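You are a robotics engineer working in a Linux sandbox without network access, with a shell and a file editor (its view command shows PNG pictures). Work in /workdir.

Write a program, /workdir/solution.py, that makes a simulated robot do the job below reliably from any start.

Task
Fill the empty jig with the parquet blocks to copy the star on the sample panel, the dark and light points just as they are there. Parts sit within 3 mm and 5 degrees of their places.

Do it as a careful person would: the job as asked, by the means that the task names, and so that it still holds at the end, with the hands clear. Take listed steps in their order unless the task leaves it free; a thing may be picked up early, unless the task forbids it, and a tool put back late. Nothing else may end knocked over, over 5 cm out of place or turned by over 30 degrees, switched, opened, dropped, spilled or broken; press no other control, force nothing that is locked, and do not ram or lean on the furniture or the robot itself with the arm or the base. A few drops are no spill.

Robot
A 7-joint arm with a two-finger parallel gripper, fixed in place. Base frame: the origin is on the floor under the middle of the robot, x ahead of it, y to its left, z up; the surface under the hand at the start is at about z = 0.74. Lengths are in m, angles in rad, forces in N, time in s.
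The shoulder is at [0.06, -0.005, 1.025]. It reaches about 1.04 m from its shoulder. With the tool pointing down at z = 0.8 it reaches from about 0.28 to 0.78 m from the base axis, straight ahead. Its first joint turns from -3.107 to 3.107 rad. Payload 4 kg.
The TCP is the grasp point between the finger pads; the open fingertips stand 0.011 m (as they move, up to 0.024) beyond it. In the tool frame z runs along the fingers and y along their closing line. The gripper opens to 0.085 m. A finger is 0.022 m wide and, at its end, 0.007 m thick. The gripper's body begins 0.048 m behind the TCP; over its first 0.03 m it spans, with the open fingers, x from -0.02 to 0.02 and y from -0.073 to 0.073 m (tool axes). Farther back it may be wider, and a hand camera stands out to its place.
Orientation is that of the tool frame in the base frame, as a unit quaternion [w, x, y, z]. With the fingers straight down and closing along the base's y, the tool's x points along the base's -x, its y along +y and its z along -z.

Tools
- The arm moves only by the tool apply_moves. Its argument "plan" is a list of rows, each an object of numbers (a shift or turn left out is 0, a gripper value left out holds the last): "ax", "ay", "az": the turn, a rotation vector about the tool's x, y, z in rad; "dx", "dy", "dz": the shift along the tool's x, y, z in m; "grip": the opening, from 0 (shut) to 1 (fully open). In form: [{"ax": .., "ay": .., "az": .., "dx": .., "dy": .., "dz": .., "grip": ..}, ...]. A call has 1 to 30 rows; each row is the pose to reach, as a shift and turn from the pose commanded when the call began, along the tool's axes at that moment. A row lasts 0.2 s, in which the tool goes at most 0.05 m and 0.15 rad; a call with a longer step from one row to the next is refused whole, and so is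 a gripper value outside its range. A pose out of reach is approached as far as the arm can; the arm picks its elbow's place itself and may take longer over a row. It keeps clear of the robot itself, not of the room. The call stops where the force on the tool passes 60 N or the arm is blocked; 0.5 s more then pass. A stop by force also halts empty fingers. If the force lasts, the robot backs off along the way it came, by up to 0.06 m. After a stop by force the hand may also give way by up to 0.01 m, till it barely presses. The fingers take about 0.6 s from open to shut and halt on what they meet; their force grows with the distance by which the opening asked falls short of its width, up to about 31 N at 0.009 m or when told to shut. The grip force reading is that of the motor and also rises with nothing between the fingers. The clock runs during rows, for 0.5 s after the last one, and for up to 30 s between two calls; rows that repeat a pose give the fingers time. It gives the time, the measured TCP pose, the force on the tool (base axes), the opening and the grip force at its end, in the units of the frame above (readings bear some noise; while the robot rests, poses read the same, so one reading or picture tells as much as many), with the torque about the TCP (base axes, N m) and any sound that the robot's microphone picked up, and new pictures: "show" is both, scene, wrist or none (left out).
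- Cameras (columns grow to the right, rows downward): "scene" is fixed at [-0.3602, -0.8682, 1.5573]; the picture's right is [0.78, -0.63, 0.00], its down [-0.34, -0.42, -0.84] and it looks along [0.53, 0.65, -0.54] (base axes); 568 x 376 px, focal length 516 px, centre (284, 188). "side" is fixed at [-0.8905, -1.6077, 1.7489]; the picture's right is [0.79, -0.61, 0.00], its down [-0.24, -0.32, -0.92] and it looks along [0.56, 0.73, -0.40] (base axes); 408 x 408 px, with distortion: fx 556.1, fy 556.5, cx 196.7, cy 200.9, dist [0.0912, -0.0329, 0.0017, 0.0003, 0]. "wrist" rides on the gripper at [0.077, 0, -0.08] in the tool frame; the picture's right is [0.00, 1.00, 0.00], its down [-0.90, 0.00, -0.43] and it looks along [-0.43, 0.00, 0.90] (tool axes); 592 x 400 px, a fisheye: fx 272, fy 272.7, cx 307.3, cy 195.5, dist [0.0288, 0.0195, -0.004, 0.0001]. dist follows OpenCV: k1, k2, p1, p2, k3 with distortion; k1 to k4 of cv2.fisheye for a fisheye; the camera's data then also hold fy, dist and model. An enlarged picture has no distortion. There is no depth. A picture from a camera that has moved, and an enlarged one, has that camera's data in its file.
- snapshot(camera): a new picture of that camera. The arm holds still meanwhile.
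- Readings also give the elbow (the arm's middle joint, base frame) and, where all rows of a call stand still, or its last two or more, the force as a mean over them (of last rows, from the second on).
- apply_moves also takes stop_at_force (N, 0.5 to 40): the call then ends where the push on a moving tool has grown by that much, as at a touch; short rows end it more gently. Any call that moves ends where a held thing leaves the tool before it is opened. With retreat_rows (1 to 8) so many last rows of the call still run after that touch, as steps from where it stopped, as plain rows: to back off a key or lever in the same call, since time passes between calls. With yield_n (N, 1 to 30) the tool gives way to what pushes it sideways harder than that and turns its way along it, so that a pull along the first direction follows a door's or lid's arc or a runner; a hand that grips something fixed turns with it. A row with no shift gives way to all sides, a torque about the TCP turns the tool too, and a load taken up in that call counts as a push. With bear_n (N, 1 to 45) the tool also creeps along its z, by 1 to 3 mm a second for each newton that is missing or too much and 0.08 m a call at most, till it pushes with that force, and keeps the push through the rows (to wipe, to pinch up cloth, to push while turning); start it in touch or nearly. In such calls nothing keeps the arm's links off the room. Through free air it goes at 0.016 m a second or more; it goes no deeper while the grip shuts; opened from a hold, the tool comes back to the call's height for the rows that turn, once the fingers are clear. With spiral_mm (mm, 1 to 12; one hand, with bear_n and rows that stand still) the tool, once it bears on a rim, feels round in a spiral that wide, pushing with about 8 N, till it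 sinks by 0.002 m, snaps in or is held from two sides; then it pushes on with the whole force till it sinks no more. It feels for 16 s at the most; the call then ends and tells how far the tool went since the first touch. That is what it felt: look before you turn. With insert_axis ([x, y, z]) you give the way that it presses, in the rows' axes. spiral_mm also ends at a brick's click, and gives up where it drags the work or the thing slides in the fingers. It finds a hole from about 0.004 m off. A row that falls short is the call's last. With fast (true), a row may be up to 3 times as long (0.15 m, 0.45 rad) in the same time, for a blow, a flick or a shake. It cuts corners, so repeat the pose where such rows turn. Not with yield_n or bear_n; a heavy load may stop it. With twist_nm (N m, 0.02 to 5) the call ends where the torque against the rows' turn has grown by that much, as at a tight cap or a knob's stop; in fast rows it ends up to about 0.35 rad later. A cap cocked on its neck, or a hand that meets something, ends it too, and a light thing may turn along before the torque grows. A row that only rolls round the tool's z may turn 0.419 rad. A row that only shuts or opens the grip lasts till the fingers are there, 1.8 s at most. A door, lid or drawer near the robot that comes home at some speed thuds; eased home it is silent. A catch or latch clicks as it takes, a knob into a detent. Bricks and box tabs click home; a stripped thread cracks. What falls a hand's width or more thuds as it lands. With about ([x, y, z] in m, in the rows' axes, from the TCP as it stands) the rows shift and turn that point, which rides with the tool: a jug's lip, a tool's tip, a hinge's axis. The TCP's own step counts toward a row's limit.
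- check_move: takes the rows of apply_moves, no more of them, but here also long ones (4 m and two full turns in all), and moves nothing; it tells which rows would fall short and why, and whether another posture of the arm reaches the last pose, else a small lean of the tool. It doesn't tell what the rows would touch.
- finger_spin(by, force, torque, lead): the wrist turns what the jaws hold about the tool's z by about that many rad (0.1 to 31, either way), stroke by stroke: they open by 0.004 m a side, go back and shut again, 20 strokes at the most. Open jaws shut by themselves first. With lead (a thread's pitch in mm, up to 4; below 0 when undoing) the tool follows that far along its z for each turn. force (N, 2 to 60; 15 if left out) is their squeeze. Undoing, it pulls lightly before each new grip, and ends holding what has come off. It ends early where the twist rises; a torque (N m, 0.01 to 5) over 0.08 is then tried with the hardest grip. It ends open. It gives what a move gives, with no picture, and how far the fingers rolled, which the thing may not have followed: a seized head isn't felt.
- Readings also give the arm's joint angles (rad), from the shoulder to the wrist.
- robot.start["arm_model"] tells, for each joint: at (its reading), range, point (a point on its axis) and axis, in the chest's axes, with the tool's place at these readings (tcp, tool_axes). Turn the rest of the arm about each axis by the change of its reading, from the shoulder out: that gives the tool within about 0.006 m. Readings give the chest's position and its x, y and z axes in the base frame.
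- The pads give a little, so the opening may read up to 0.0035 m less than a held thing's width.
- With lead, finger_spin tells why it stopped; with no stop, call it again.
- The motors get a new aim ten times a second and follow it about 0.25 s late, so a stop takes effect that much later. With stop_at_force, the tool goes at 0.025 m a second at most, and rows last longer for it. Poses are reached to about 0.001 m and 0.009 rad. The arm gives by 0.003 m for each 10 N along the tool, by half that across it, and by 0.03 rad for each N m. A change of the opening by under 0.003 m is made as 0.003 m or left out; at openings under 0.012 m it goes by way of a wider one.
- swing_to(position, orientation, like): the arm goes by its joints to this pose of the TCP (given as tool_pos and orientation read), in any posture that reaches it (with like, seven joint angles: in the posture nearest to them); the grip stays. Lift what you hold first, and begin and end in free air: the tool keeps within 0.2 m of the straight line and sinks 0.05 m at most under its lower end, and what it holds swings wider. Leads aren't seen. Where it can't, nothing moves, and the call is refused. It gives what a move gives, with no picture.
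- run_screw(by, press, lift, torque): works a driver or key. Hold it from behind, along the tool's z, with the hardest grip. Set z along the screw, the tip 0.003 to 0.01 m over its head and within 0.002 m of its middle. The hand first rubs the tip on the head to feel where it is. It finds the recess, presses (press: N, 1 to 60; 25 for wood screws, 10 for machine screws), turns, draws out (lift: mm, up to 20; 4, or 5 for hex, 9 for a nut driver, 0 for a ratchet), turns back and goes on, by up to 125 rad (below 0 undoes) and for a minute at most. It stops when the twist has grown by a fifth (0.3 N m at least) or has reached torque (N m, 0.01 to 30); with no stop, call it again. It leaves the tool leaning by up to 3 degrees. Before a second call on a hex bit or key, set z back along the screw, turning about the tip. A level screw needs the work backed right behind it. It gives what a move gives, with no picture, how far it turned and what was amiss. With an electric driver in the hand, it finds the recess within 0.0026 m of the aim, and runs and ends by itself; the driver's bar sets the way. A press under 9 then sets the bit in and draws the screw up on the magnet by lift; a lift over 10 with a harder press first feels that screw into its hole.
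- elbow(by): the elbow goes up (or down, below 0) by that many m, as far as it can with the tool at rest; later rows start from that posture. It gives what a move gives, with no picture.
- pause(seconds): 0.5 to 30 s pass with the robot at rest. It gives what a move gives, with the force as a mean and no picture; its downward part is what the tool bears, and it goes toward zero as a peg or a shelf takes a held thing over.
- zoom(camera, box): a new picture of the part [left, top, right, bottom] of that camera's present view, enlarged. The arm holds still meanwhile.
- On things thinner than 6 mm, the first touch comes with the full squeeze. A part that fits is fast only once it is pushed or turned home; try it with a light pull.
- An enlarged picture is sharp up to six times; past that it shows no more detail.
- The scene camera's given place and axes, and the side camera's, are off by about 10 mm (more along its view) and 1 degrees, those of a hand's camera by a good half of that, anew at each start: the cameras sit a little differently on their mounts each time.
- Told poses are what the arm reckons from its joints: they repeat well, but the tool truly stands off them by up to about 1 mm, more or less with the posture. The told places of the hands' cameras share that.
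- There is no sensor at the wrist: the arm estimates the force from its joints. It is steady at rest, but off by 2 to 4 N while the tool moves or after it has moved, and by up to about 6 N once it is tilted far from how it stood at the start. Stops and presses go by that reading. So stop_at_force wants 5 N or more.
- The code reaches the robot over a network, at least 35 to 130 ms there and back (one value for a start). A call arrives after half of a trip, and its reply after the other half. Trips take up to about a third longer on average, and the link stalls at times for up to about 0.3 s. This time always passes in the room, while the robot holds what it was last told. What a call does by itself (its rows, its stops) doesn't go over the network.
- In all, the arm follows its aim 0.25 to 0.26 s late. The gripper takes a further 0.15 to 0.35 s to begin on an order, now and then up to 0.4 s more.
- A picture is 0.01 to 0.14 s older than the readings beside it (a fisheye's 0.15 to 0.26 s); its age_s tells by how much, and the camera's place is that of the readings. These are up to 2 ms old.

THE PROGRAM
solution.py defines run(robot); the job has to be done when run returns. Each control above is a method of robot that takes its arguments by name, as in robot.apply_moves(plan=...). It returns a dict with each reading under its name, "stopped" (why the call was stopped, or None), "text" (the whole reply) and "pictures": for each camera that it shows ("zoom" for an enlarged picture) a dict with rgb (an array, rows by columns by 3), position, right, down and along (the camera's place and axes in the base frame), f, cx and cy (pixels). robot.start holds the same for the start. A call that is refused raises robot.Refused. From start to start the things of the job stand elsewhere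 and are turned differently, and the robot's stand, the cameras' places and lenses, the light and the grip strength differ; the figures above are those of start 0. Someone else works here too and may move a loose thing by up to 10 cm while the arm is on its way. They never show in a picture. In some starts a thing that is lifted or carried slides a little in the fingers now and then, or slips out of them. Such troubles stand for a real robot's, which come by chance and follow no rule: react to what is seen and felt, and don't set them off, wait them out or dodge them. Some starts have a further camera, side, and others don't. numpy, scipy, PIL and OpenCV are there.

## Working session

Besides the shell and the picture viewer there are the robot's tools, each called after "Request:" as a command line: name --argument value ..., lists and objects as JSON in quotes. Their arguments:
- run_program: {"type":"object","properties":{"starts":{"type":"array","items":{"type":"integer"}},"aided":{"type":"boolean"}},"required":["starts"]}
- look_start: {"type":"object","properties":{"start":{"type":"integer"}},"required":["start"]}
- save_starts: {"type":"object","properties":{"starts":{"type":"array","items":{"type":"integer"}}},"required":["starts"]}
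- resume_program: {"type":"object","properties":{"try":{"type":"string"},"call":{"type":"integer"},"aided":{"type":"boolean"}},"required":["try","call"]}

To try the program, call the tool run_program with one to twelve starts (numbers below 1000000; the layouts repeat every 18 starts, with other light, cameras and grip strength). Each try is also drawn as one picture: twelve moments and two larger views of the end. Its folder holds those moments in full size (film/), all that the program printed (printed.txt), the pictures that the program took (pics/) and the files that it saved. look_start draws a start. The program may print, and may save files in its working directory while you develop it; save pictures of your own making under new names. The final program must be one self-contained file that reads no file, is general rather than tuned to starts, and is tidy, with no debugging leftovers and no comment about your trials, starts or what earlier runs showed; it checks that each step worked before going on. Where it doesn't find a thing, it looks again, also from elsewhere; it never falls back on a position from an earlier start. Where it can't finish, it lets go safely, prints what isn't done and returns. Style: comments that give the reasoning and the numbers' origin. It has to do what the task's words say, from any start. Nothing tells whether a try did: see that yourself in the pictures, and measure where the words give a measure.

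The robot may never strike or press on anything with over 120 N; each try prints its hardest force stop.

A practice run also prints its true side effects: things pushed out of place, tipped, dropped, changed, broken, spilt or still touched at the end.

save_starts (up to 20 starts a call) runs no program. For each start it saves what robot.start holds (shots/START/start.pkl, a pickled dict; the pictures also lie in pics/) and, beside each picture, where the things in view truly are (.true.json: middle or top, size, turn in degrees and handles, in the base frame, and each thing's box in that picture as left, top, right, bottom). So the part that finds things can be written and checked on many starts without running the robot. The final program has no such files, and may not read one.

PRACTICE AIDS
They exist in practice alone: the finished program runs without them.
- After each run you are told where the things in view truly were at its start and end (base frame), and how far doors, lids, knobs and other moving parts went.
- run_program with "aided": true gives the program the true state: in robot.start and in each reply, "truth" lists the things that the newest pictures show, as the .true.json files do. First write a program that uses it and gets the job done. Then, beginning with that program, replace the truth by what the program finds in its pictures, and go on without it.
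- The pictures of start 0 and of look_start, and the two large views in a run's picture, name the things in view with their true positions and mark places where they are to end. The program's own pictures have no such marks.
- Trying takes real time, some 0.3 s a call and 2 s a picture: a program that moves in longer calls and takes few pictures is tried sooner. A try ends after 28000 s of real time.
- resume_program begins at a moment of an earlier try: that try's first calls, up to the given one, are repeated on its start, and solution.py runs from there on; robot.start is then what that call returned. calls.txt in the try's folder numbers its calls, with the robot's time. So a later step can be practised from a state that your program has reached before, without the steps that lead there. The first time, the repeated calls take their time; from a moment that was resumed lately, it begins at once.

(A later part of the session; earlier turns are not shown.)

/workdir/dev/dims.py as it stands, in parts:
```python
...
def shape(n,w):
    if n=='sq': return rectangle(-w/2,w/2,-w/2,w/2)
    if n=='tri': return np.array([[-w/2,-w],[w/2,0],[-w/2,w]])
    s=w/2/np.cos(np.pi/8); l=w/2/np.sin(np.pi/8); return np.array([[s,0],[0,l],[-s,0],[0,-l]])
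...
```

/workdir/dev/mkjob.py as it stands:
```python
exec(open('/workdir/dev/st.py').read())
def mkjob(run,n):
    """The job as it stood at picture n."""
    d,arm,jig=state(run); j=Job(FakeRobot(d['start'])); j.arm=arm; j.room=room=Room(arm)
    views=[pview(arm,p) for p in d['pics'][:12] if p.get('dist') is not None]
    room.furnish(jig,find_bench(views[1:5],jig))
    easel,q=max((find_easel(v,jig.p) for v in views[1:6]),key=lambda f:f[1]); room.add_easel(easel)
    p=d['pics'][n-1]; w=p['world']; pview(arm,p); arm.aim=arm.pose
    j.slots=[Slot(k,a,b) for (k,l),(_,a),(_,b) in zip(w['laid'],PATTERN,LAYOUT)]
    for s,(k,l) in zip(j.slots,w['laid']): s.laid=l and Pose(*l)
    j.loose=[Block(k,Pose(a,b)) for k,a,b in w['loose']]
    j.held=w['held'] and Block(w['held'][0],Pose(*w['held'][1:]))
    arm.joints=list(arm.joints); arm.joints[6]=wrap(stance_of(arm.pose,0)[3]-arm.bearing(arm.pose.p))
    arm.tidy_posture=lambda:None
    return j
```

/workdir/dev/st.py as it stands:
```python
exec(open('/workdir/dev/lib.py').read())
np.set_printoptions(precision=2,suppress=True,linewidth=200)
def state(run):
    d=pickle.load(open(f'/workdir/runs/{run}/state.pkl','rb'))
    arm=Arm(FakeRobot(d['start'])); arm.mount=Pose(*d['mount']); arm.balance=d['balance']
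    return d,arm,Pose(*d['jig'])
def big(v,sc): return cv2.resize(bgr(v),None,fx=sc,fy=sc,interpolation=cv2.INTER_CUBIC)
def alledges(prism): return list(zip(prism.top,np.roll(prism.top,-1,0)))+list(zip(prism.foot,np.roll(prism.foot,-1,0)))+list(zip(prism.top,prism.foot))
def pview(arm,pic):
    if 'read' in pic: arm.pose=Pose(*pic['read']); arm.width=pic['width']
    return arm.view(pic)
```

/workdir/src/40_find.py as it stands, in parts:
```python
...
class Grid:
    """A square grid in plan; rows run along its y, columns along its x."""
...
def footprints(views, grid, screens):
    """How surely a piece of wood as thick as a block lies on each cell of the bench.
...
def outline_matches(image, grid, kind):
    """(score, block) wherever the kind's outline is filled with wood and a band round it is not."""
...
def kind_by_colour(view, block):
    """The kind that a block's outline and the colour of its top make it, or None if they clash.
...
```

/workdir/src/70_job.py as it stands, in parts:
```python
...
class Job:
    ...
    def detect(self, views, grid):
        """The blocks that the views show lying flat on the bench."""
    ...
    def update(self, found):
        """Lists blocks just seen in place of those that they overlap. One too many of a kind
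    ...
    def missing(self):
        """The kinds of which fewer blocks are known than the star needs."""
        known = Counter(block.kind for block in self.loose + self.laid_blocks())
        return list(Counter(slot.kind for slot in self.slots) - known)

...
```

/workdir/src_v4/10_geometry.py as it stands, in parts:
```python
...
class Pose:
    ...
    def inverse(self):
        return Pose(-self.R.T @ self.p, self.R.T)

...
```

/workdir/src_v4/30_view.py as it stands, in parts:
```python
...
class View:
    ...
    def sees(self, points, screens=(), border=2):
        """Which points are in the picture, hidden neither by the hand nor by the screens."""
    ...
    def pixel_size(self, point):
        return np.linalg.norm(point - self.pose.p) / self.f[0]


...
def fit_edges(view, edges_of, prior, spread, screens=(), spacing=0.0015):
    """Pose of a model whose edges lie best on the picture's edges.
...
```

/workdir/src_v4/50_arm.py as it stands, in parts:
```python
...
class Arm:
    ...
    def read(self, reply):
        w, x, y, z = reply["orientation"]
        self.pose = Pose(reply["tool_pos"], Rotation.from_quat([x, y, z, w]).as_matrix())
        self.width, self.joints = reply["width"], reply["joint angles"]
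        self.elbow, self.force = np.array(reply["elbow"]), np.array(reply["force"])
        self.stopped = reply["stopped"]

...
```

View /tmp/v.png

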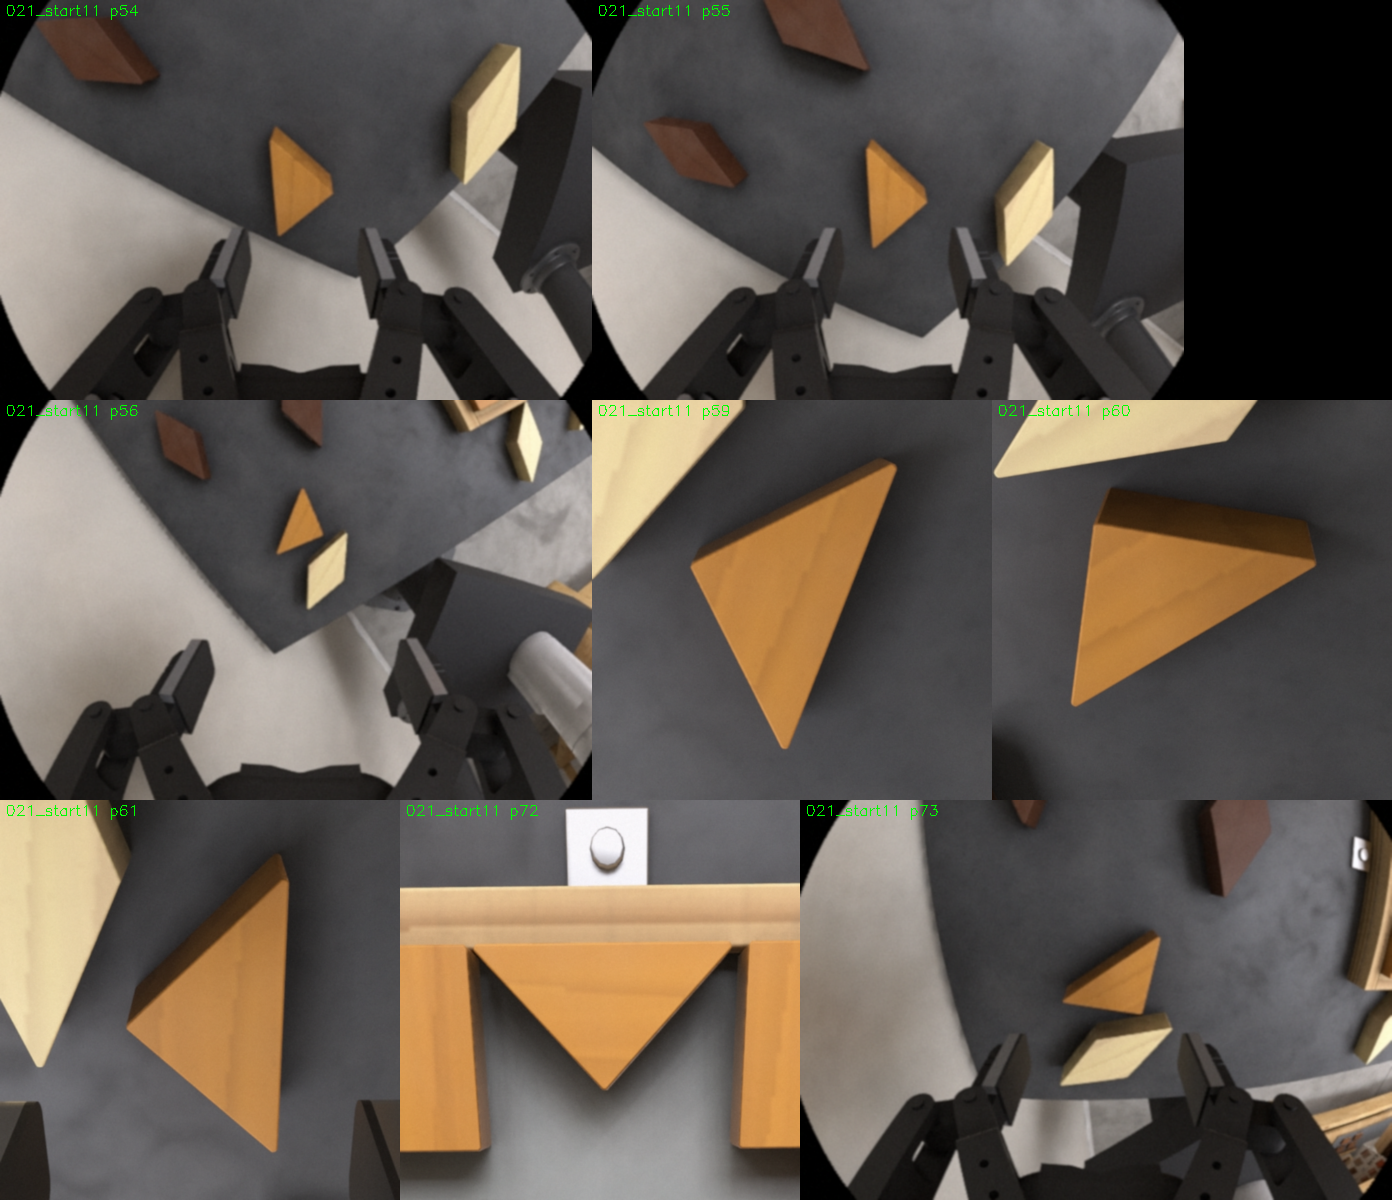

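```bash
cd /workdir && cat > dev/t_det.py <<'E'
exec(open('/workdir/dev/mkjob.py').read())
run=sys.argv[1]; cx,cy=map(float,sys.argv[2].split(',')); ims=[]
for ns in sys.argv[3:]:
    ns=list(map(int,ns.split(',')))
    j=mkjob(run,ns[0]); d=state(run)[0]; views=[pview(j.arm,d['pics'][n-1]) for n in ns]
    grid=Grid(j.room.jig((cx/1e3,cy/1e3,0)),0.16,0.002)
    image=footprints(views,grid,[j.room.easel]); ims.append(cv2.resize((image[::-1]*255).astype(np.uint8),None,fx=2.5,fy=2.5))
    print('views',ns)
    for score,block in [m for k in ("square","triangle","dark") for m in outline_matches(image,grid,k)]:
        w=[v for v in views if v.sees(block.corners).mean()>0.7]
        at=j.room.jig.inverse()(block.pose.p)[:2]*1e3
        if np.hypot(at[0]-cx,at[1]-cy)>70: continue
        if not w: print('  ',block.kind,at,round(score,2),'no witness'); continue
        v=min(w,key=lambda v:v.pixel_size(block.pose.p))
        block.pose,q=fit_edges(v,block.shape.edges_seen,block.pose,(0.005,0.005,0,0,0,0.13))
        print('  ',block.kind,at,round(float(score),2),'q',round(q,2),kind_by_colour(v,block))
    print('  =>',[(b.kind,j.room.jig.inverse()(b.pose.p)[:2]*1e3) for b in j.detect(views,grid)])
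cv2.imwrite('/tmp/v.png',np.hstack(ims))
E
python3 dev/t_det.py 021_start11 -130,300 55 56,57,58 62,63,64 152
```

```text
views [55]
   square [-90.4  305.63] 0.56 q 0.61 square
   triangle [-188.  276.] 0.48 q 0.87 triangle
   triangle [-100.3   298.56] 0.95 q 1.0 triangle
   dark [-178.11  257.61] 0.7 no witness
   dark [-96.06 297.15] 0.67 q 0.42 None
   dark [-100.3   304.22] 0.68 q 0.61 None
  => [('triangle', array([-100.97,  298.98])), ('dark', array([ 42.45, 349.27])), ('triangle', array([-190.37,  276.22]))]
views [56, 57, 58]
   square [-151.21  309.91] 0.6 q 0.33 square
   square [-90.4  308.46] 0.57 q 0.74 square
   triangle [-142.73  301.42] 0.76 q 0.86 triangle
   triangle [-154.03  321.23] 0.77 q 0.54 triangle
   triangle [-101.72  299.98] 0.93 q 1.0 triangle
   dark [-151.21  309.91] 0.87 q 1.0 light
   dark [-96.06 299.98] 0.67 q 0.37 None
  => [('light', array([-150.16,  307.37])), ('triangle', array([-101.47,  298.93])), ('dark', array([ 41.99, 349.6 ])), ('dark', array([ -0.42, 234.04]))]
views [62, 63, 64]
   square [-151.21  309.91] 0.59 q 0.36 square
   square [-90.4  308.46] 0.58 q 0.7 square
   triangle [-142.73  301.42] 0.76 q 0.53 triangle
   triangle [-154.03  321.23] 0.77 q 0.87 triangle
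   triangle [-101.72  299.98] 0.93 q 1.0 triangle
   dark [-151.21  309.91] 0.88 q 0.8 light
   dark [-96.06 299.98] 0.68 q 0.48 None
  => [('triangle', array([-101.61,  298.88])), ('dark', array([ -0.24, 234.48])), ('dark', array([ 43.93, 349.65])), ('light', array([-150.36,  308.91]))]
views [152]
   square [-142.73  301.42] 0.48 q 0.27 square
   triangle [-146.97  297.18] 0.85 q 0.9 triangle
   dark [-144.14  302.84] 0.64 no witness
  => [('triangle', array([-148.92,  299.3 ]))]
```

View /tmp/v.png

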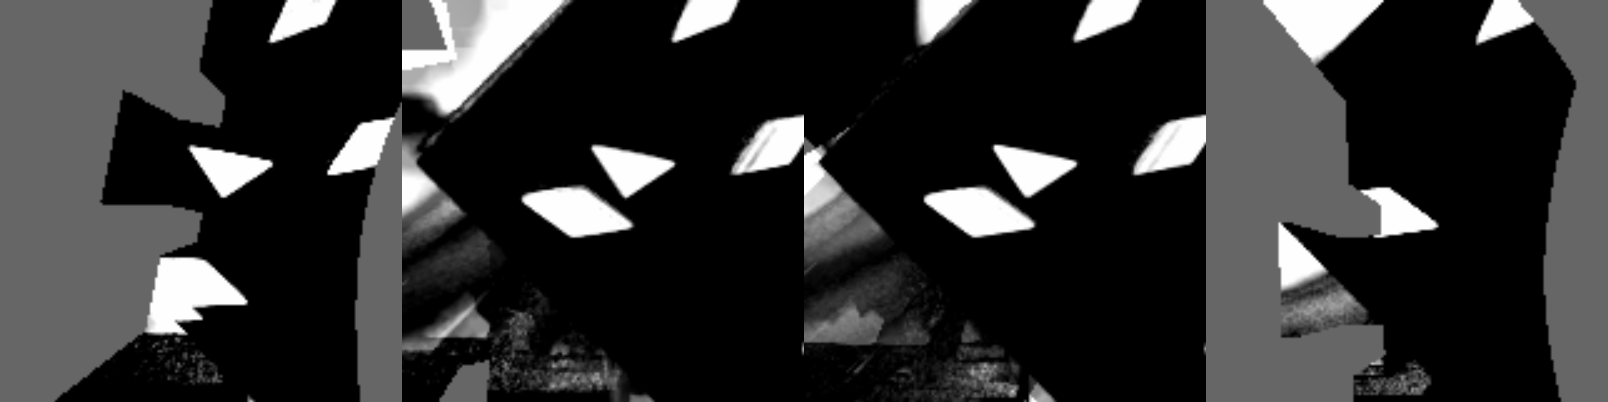

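```bash
cd /workdir && python3 dev/t_det.py 021_start11 -101.02,299.02 56,57,58; python3 - <<'E'
exec(open('/workdir/dev/mkjob.py').read())
j=mkjob('021_start11',56); d=state('021_start11')[0]; views=[pview(j.arm,d['pics'][n-1]) for n in (56,57,58)]
near=j.room.jig((-0.10102,0.29902,0))
found=j.detect(views,Grid(near,0.16,0.002)); print([(b.kind,j.room.jig.inverse()(b.pose.p)[:2]*1e3) for b in found], j.missing())
j.update(found); print(j.missing(), [(b.kind,j.room.jig.inverse()(b.pose.p)[:2]*1e3) for b in j.doubtful])
E
```

```text
views [56, 57, 58]
   square [-151.92  310.37] 0.6 q 0.3 square
   square [-89.7 307.5] 0.58 q 0.74 square
   triangle [-143.44  301.88] 0.75 q 0.86 triangle
   triangle [-153.33  320.27] 0.77 q 0.54 triangle
   triangle [-101.02  299.02] 0.92 q 0.47 triangle
   dark [-151.92  310.37] 0.87 q 1.0 light
   dark [-96.78 300.43] 0.67 q 0.38 None
  => [('light', array([-150.16,  307.38])), ('dark', array([ 42.07, 349.59])), ('dark', array([ -0.5 , 234.02])), ('square', array([-86.26, 309.  ]))]
[('light', array([-150.16,  307.38])), ('dark', array([ 42.07, 349.59])), ('dark', array([ -0.5 , 234.02])), ('square', array([-86.26, 309.  ]))] ['triangle']
['triangle'] [('light', array([-150.16,  307.38])), ('square', array([-86.26, 309.  ]))]
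```

```bash
cd /workdir && ls src dev && wc -l src/*.py && cat src/00_head.py src/10*.py src/20_parts.py
```

```text
dev:
ba0.py
base0.py
build.sh
cal.pkl
cal9.pkl
dims.py
easel0.py
hand0.py
lib.py
lint.py
logm.py
mkjob.py
mkresume.py
mont.py
sheet.py
st.py
sub.py
sumlay.py
t_bench.py
t_bench2.py
t_bench3.py
t_bench4.py
t_blk.py
t_cal.py
t_cal2.py
t_cal3.py
t_cal4.py
t_col.py
t_col2.py
t_det.py
t_eas.py
t_exp.py
t_grasp.py
t_held.py
t_held2.py
t_held3.py
t_insp.py
t_jig.py
t_mos.py
t_ms.py
t_rake.py
t_rk2.py
t_stray.py
t_trace.py
t_tt.py
truth.py
truth2.py
v1.py
v2.py
v3.py
v4.py
v5.py
world1.pkl
world10.pkl
world11.pkl
world12.pkl
world13.pkl
world14.pkl
world15.pkl
world16.pkl
world17.pkl
world18.pkl
world2.pkl
world20.pkl
world26.pkl
world3.pkl
world4.pkl
world5.pkl
world6.pkl
world7.pkl
world9.pkl
x_drop.py
x_exp1.py
x_exp2.py
x_exp3.py
x_exp4.py
x_flat.py
x_resume.py
x_survey.py
x_trace.py
x_tumble.py

src:
00_head.py
10_geometry.py
20_parts.py
30_view.py
40_find.py
45_stray.py
50_arm.py
60_room.py
70_job.py
    16 src/00_head.py
   187 src/10_geometry.py
   126 src/20_parts.py
   165 src/30_view.py
   287 src/40_find.py
   112 src/45_stray.py
   170 src/50_arm.py
   190 src/60_room.py
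   736 src/70_job.py
  1989 total
import contextlib
import itertools
from collections import Counter, namedtuple

import cv2
import numpy as np
from scipy.ndimage import gaussian_filter1d, median_filter
from scipy.optimize import least_squares
from scipy.sparse.csgraph import dijkstra
from scipy.spatial.transform import Rotation


class Trouble(Exception):
    """A step did not work out; the message says which."""


# ---------------------------------------------------------------- geometry

UP = np.array([0.0, 0.0, 1.0])


def turn(vector):
    """Rotation matrix of a rotation vector."""
    return Rotation.from_rotvec(vector).as_matrix()


def turn_vector(matrix):
    return Rotation.from_matrix(matrix).as_rotvec()


def wrap(angle, period=2 * np.pi):
    return (angle + period / 2) % period - period / 2


def heading(angle):
    return np.array([np.cos(angle), np.sin(angle), 0.0])


def levelled(axes, side, tilt):
    """The axes turned the shortest way, till their z (or -z, by the side) has that tilt."""
    normal = side * axes[:, 2]
    angle = np.arccos(np.clip(normal[2], -1, 1 - 1e-12))
    return turn(np.cross(normal, UP) * (angle - tilt) / np.sin(angle)) @ axes


class Pose:
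    """A place p and axes R (columns). pose @ pose chains, pose(points) maps points."""

    def __init__(self, p=(0, 0, 0), R=None):
        self.p = np.array(p, float)
        self.R = np.eye(3) if R is None else np.array(R, float)

    @staticmethod
    def flat(x, y, z, yaw):
        return Pose((x, y, z), turn(UP * yaw))

    def __matmul__(self, other):
        return Pose(self.p + self.R @ other.p, self.R @ other.R)

    def __call__(self, points):
        return np.asarray(points) @ self.R.T + self.p

    def inverse(self):
        return Pose(-self.R.T @ self.p, self.R.T)

    def shifted(self, by):
        return Pose(self.p + by, self.R)

    def at_height(self, z):
        return Pose((self.p[0], self.p[1], z), self.R)

    def nudged(self, step):
        """Shifted and turned by six numbers along and about its own axes."""
        return self @ Pose(step[:3], turn(step[3:]))

    def step_to(self, other):
        """The six numbers that nudge this pose into the other."""
        relative = self.inverse() @ other
        return np.r_[relative.p, turn_vector(relative.R)]

    @property
    def yaw(self):
        return np.arctan2(self.R[1, 0], self.R[0, 0])

    @property
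    def tilt(self):
        """Angle of the z axis from the vertical, whether it points up or down."""
        return np.arccos(min(1.0, abs(self.R[2, 2])))


# A stance is a tool pose as six numbers: x, y, z, the yaw of the camera's side, and the lean
# of the fingers from straight down as a rotation vector's x and y. The yaw is not wrapped, so
# a straight line between two stances never winds the last joint past its end.
FINGERS_DOWN = np.diag([1.0, -1.0, -1.0])


def stance_axes(stances):
    stances = np.atleast_2d(stances)
    lean = np.c_[stances[:, 4:], np.zeros(len(stances))]
    return turn(lean) @ turn(np.outer(stances[:, 3], UP)) @ FINGERS_DOWN


def pose_of(stance):
    return Pose(stance[:3], stance_axes(stance)[0])


def stance_of(pose, yaw_near):
    axis = np.cross(-UP, pose.R[:, 2])
    lean = axis / np.sinc(pose.tilt / np.pi)
    yaw = Pose(R=turn(-lean) @ pose.R).yaw
    return np.r_[pose.p, yaw_near + wrap(yaw - yaw_near), lean[:2]]


def raised(stance, by):
    return stance + np.r_[0, 0, by, 0, 0, 0]


def at_height(stance, z):
    return raised(stance, z - stance[2])


def between(start, end, shift, angle):
    """Stances from just after start to end, at most `shift` and `angle` apart."""
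    way = end - start
    count = int(np.ceil(max(np.linalg.norm(way[:3]) / shift, np.linalg.norm(way[3:]) / angle, 1e-6)))
    return start + np.outer(np.arange(1, count + 1) / count, way)


def rectangle(x0, x1, y0, y1):
    return np.array([[x0, y0], [x1, y0], [x1, y1], [x0, y1]], float)


class Prism:
    """A convex outline (anticlockwise) drawn out along z from low to high."""

    def __init__(self, outline, low, high):
        self.outline, self.low, self.high = np.array(outline, float), low, high
        count = len(self.outline)
        sides = np.roll(self.outline, -1, 0) - self.outline
        outward = np.c_[sides[:, 1], -sides[:, 0]] / np.linalg.norm(sides, axis=1)[:, None]
        # Faces: the sides, then the top, then the underside.
        self.normals = np.vstack([np.c_[outward, np.zeros(count)], UP, -UP])
        self.offsets = np.r_[(outward * self.outline).sum(1), high, -low]
        self.top = np.c_[self.outline, np.full(count, high)]
        self.foot = np.c_[self.outline, np.full(count, low)]
        self.corners = np.vstack([self.top, self.foot])
        # Each edge as its two corners and the two faces that meet in it, rounded corners aside.
        self.walls = np.flatnonzero(np.linalg.norm(sides, axis=1) > 0.01)
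        self.edges = np.array([(k + end * count, (k + 1) % count + end * count, k, count + end)
                               for k in self.walls for end in (0, 1)]
                              + [(k, k + count, k, before) for k, before in zip(self.walls, np.roll(self.walls, 1))])

    def distance(self, points):
        """How far points lie outside (never overstated; below 0 inside)."""
        gaps = points @ self.normals.T - self.offsets
        side, end = gaps[..., :-2].max(-1), gaps[..., -2:].max(-1)
        return np.hypot(np.maximum(side, 0), np.maximum(end, 0)) + np.minimum(np.maximum(side, end), 0)

    def hides(self, eye, points, margin=0.0):
        """Which points cannot be seen from the eye, were the prism larger by the margin."""
        room = self.offsets + margin - self.normals @ eye
        rate = (points - eye) @ self.normals.T
        rate = np.where(np.abs(rate) < 1e-12, 1e-12, rate)
        share = room / rate
        enter = np.where(rate < 0, share, 0).max(-1)
        leave = np.where(rate > 0, share, 1).min(-1)
        return enter < np.minimum(leave, 1)

    def edges_seen(self, eye, pixel):
        """The level edges on view from an eye above, as pairs of end points."""
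        ends = self.corners[self.edges[:2 * len(self.walls):2, :2]]
        return [edge for a, b in ends for edge in wall_edges(a, b, self.high - self.low, eye, pixel)]

    def edges_facing(self, eye, pixel):
        """All the edges on view from an eye anywhere."""
        facing = self.normals @ eye > self.offsets
        return list(self.corners[self.edges[facing[self.edges[:, 2:]].any(1), :2]])


def wall_edges(a, b, height, eye, pixel):
    """What shows of the top edge a-b and the foot of a wall that faces to the right of it."""
    outward = np.cross(b - a, UP) / np.linalg.norm(b - a)
    sight = eye - (a + b) / 2
    apparent = height * (outward @ sight) / np.linalg.norm(sight) / pixel
    if apparent < 0.3:
        return [(a, b)]
    if apparent < 2.5:  # the two edges would blur into one
        return []
    return [(a, b), (a - UP * height, b - UP * height)]


def points_along(edges, spacing, trim):
    """Evenly spaced points on edges, with each one's direction and the number of its edge."""
    points, directions, numbers = [], [], []
    for number, (a, b) in enumerate(edges):
        length = np.linalg.norm(b - a)
        steps = np.linspace(trim, length - trim, max(2, int((length - 2 * trim) / spacing) + 1))
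        points.append(a + np.outer(steps, (b - a) / length))
        directions.append(np.tile((b - a) / length, (len(steps), 1)))
        numbers.append(np.full(len(steps), number))
    return np.vstack(points), np.vstack(directions), np.concatenate(numbers)


# ---------------------------------------------------------------- the parts and the hand
# Sizes were measured in enlarged hand-camera pictures and with the gripper.

BENCH_Z = 0.740
THICKNESS = 0.022
FLOOR_Z = BENCH_Z + 0.012  # the jig's floor
FRAME_Z = BENCH_Z + 0.022  # the top of its frame
LAID_Z = FLOOR_Z + THICKNESS  # the top of a block in the jig
INNER, OUTER = 0.08917, 0.10377  # half widths of the frame
SIDE = 0.052  # side of the pattern's squares and diamonds
SQUARE, DIAMOND, TRIANGLE = 0.0512, 0.0360, 0.0358  # widths across; a triangle's is its height
EIGHTH = np.pi / 4


class Shape:
    """A kind of block. Its frame lies in the top face, midway between the fingers that hold it."""

    def __init__(self, outline, period, grips, spare_grips=()):
        self.period = period  # the least turn after which it looks the same
        # A grip is (closing direction, width, centre). Spare ones serve only to fetch a block.
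        self.grips, self.spare_grips = list(grips), list(spare_grips)
        corners = []
        for before, at, after in zip(np.roll(outline, 1, 0), outline, np.roll(outline, -1, 0)):
            ways = np.array([(end - at) / np.linalg.norm(end - at) for end in (before, after)])
            corners += [at] if ways[0] @ ways[1] < 0.5 else list(at + 0.0013 * ways)  # sharp ones are rounded off
        self.prism = Prism(corners, -THICKNESS, 0.0)
        self.radius = np.linalg.norm(corners, axis=1).max()
        # Its edges are rounded too, and so show in pictures 0.2 mm inside each face.
        sides = self.prism.normals[:-2, :2]
        before = np.roll(sides, 1, 0)
        mitres = (sides + before) / (1 + (sides * before).sum(1, keepdims=True))
        shown = Prism(self.prism.outline - 0.0002 * mitres, 0.0002 - THICKNESS, -0.0002)
        self.edges_seen, self.edges_facing = shown.edges_seen, shown.edges_facing
        # Two points on each wall, at half height.
        ends = self.prism.corners[self.prism.edges[:2 * len(self.prism.walls):2, :2]] - UP * THICKNESS / 2
        self.rim = np.vstack([np.linspace(a, b, 6)[1::3] for a, b in ends])


def make_shapes():
    long, short = DIAMOND / 2 / np.sin(EIGHTH / 2), DIAMOND / 2 / np.cos(EIGHTH / 2)
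    half, middle = TRIANGLE / 2, (0.0, 0.0)
    faces = (1.5 * EIGHTH, 2.5 * EIGHTH)
    # A diamond's opposite faces overlap for 15 mm. By its tips, it would be squeezed out of the fingers.
    diamond = Shape(np.array([[long, 0], [0, short], [-long, 0], [0, -short]]), np.pi,
                    [(angle, DIAMOND, middle) for angle in faces],
                    [(angle, DIAMOND, by * heading(angle + np.pi / 2)[:2]) for angle in faces for by in (0.007, -0.007)])
    square = Shape(rectangle(-SQUARE / 2, SQUARE / 2, -SQUARE / 2, SQUARE / 2), np.pi / 2,
                   [(0.0, SQUARE, middle), (np.pi / 2, SQUARE, middle)],
                   [(k * np.pi / 2, SQUARE, 0.016 * heading((k + 1) * np.pi / 2)[:2]) for k in range(4)])
    # A triangle has no parallel sides: it is held between its long side and its square
    # corner, or at a pinch between a short side and the sharp corner facing it.
    triangle = Shape(np.array([[half, -TRIANGLE], [half, TRIANGLE], [-half, 0]]), 2 * np.pi,
                     [(0.0, TRIANGLE - 0.0003, middle)],
                     [(side * EIGHTH, 0.0495, (0.002, side * (half - 0.0025))) for side in (1, -1)])
    return {"square": square, "triangle": triangle, "dark": diamond, "light": diamond}


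SHAPES = make_shapes()
POINTS = ("dark", "light")  # the diamonds, which make the star's points

# The jig, in a frame on the middle of its rim's top.
JIG_BOX = Prism(rectangle(-OUTER, OUTER, -OUTER, OUTER), BENCH_Z - FRAME_Z, 0.0)
JIG_FLOOR = Prism(rectangle(-INNER, INNER, -INNER, INNER), BENCH_Z - FRAME_Z, FLOOR_Z - FRAME_Z)
JIG_BATTEN = Prism(rectangle(INNER, OUTER, -OUTER, OUTER), BENCH_Z - FRAME_Z, 0.0)
JIG_BRACKET = Prism(rectangle(OUTER, OUTER + 0.023, -0.012, 0.012), BENCH_Z - FRAME_Z, BENCH_Z - FRAME_Z + 0.006)
QUARTERS = [Pose.flat(0, 0, 0, k * np.pi / 2) for k in range(4)]


def star_places(size, wall):
    """(kind, pose) of the sixteen parts, with the diamonds' middles `size` from the centre."""
    places = [("square", Pose.flat(wall - SQUARE / 2, wall - SQUARE / 2, 0, 0)),
              ("triangle", Pose.flat(wall - TRIANGLE / 2, 0, 0, 0))]
    places += [("dark", Pose.flat(*size * heading(yaw), yaw)) for yaw in (EIGHTH / 2, 3 * EIGHTH / 2)]
    return [(kind, quarter @ pose) for kind, pose in places for quarter in QUARTERS]


PATTERN = star_places(SIDE * np.cos(EIGHTH / 2), SIDE * (1 + np.sqrt(0.5)) - 0.0004)

# The sample, in a frame on the bench under its star with x away from the viewer: the panel
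# leans at 60 degrees, and a wedge (side outline drawn across its width) encloses it all.
PANEL = Pose((0, 0, 0.104), turn((0, -np.pi / 3, 0)))
EASEL = Prism([(-0.072, 0), (0.128, 0), (0.098, 0.215), (0.072, 0.230), (-0.072, 0.006)], -0.106, 0.106)
EASEL_FRAME = Pose(R=turn((np.pi / 2, 0, 0)))

FULL_OPEN = 0.085


def fingertip(width):
    """How far the fingertips stand beyond the TCP: they swing on 57.5 mm links."""
    return np.sqrt(0.0575 ** 2 - (width / 2 - 0.0055) ** 2) - 0.0335


def finger_balls(width):
    """Balls (x, y, z, radius in the tool frame) that fill the two fingers."""
    tip, balls = fingertip(width), []
    for side in (-1, 1):
        balls += [(x, side * (width / 2 + y), tip - 0.002, 0.002)
                  for x in (-0.009, -0.003, 0.003, 0.009) for y in (0.002, 0.005)]
        balls += [(x, side * (width / 2 + 0.007), tip - back, 0.007)
                  for x in (-0.004, 0.004) for back in (0.012, 0.022, 0.032)]
    return np.array(balls)


def body_balls(width):
    """Balls that fill the linkages, the gripper, the wrist and what is mounted on them."""
    tip, balls = fingertip(width), []
    for side in (-1, 1):
        balls += [(0, side * (width / 2 + 0.014), tip - 0.050, 0.020)]
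        balls += [(0, side * (width / 4 + 0.034), tip - back, 0.022) for back in (0.07, 0.09)]
    balls += [(0, 0, -0.085, 0.040), (0, 0, -0.12, 0.046), (0, 0, -0.16, 0.046), (0, 0, -0.21, 0.046),
              (0, 0, -0.26, 0.050), (0, 0, -0.31, 0.060)]
    balls += [(0.084, 0, -0.095, 0.027), (-0.048, 0, -0.095, 0.028), (-0.048, 0, -0.125, 0.028)]
    balls += [(0.062, y, -0.152, 0.027) for y in (-0.025, 0, 0.025)]
    return np.array(balls)


def hand_screens(width):
    """Boxes (tool frame) round what the hand camera sees of the hand."""
    tip, boxes = fingertip(width), [Prism(rectangle(-0.03, 0.03, -0.05, 0.05), -0.12, -0.045)]
    for side in (-1, 1):
        for half, near, far, end in ((0.0125, -0.001, 0.016, tip + 0.0015), (0.021, -0.004, 0.04, tip - 0.034)):
            y = sorted((side * (width / 2 + near), side * (width / 2 + far)))
            boxes.append(Prism(rectangle(-half, half, *y), -0.07, end))
    return boxes
```

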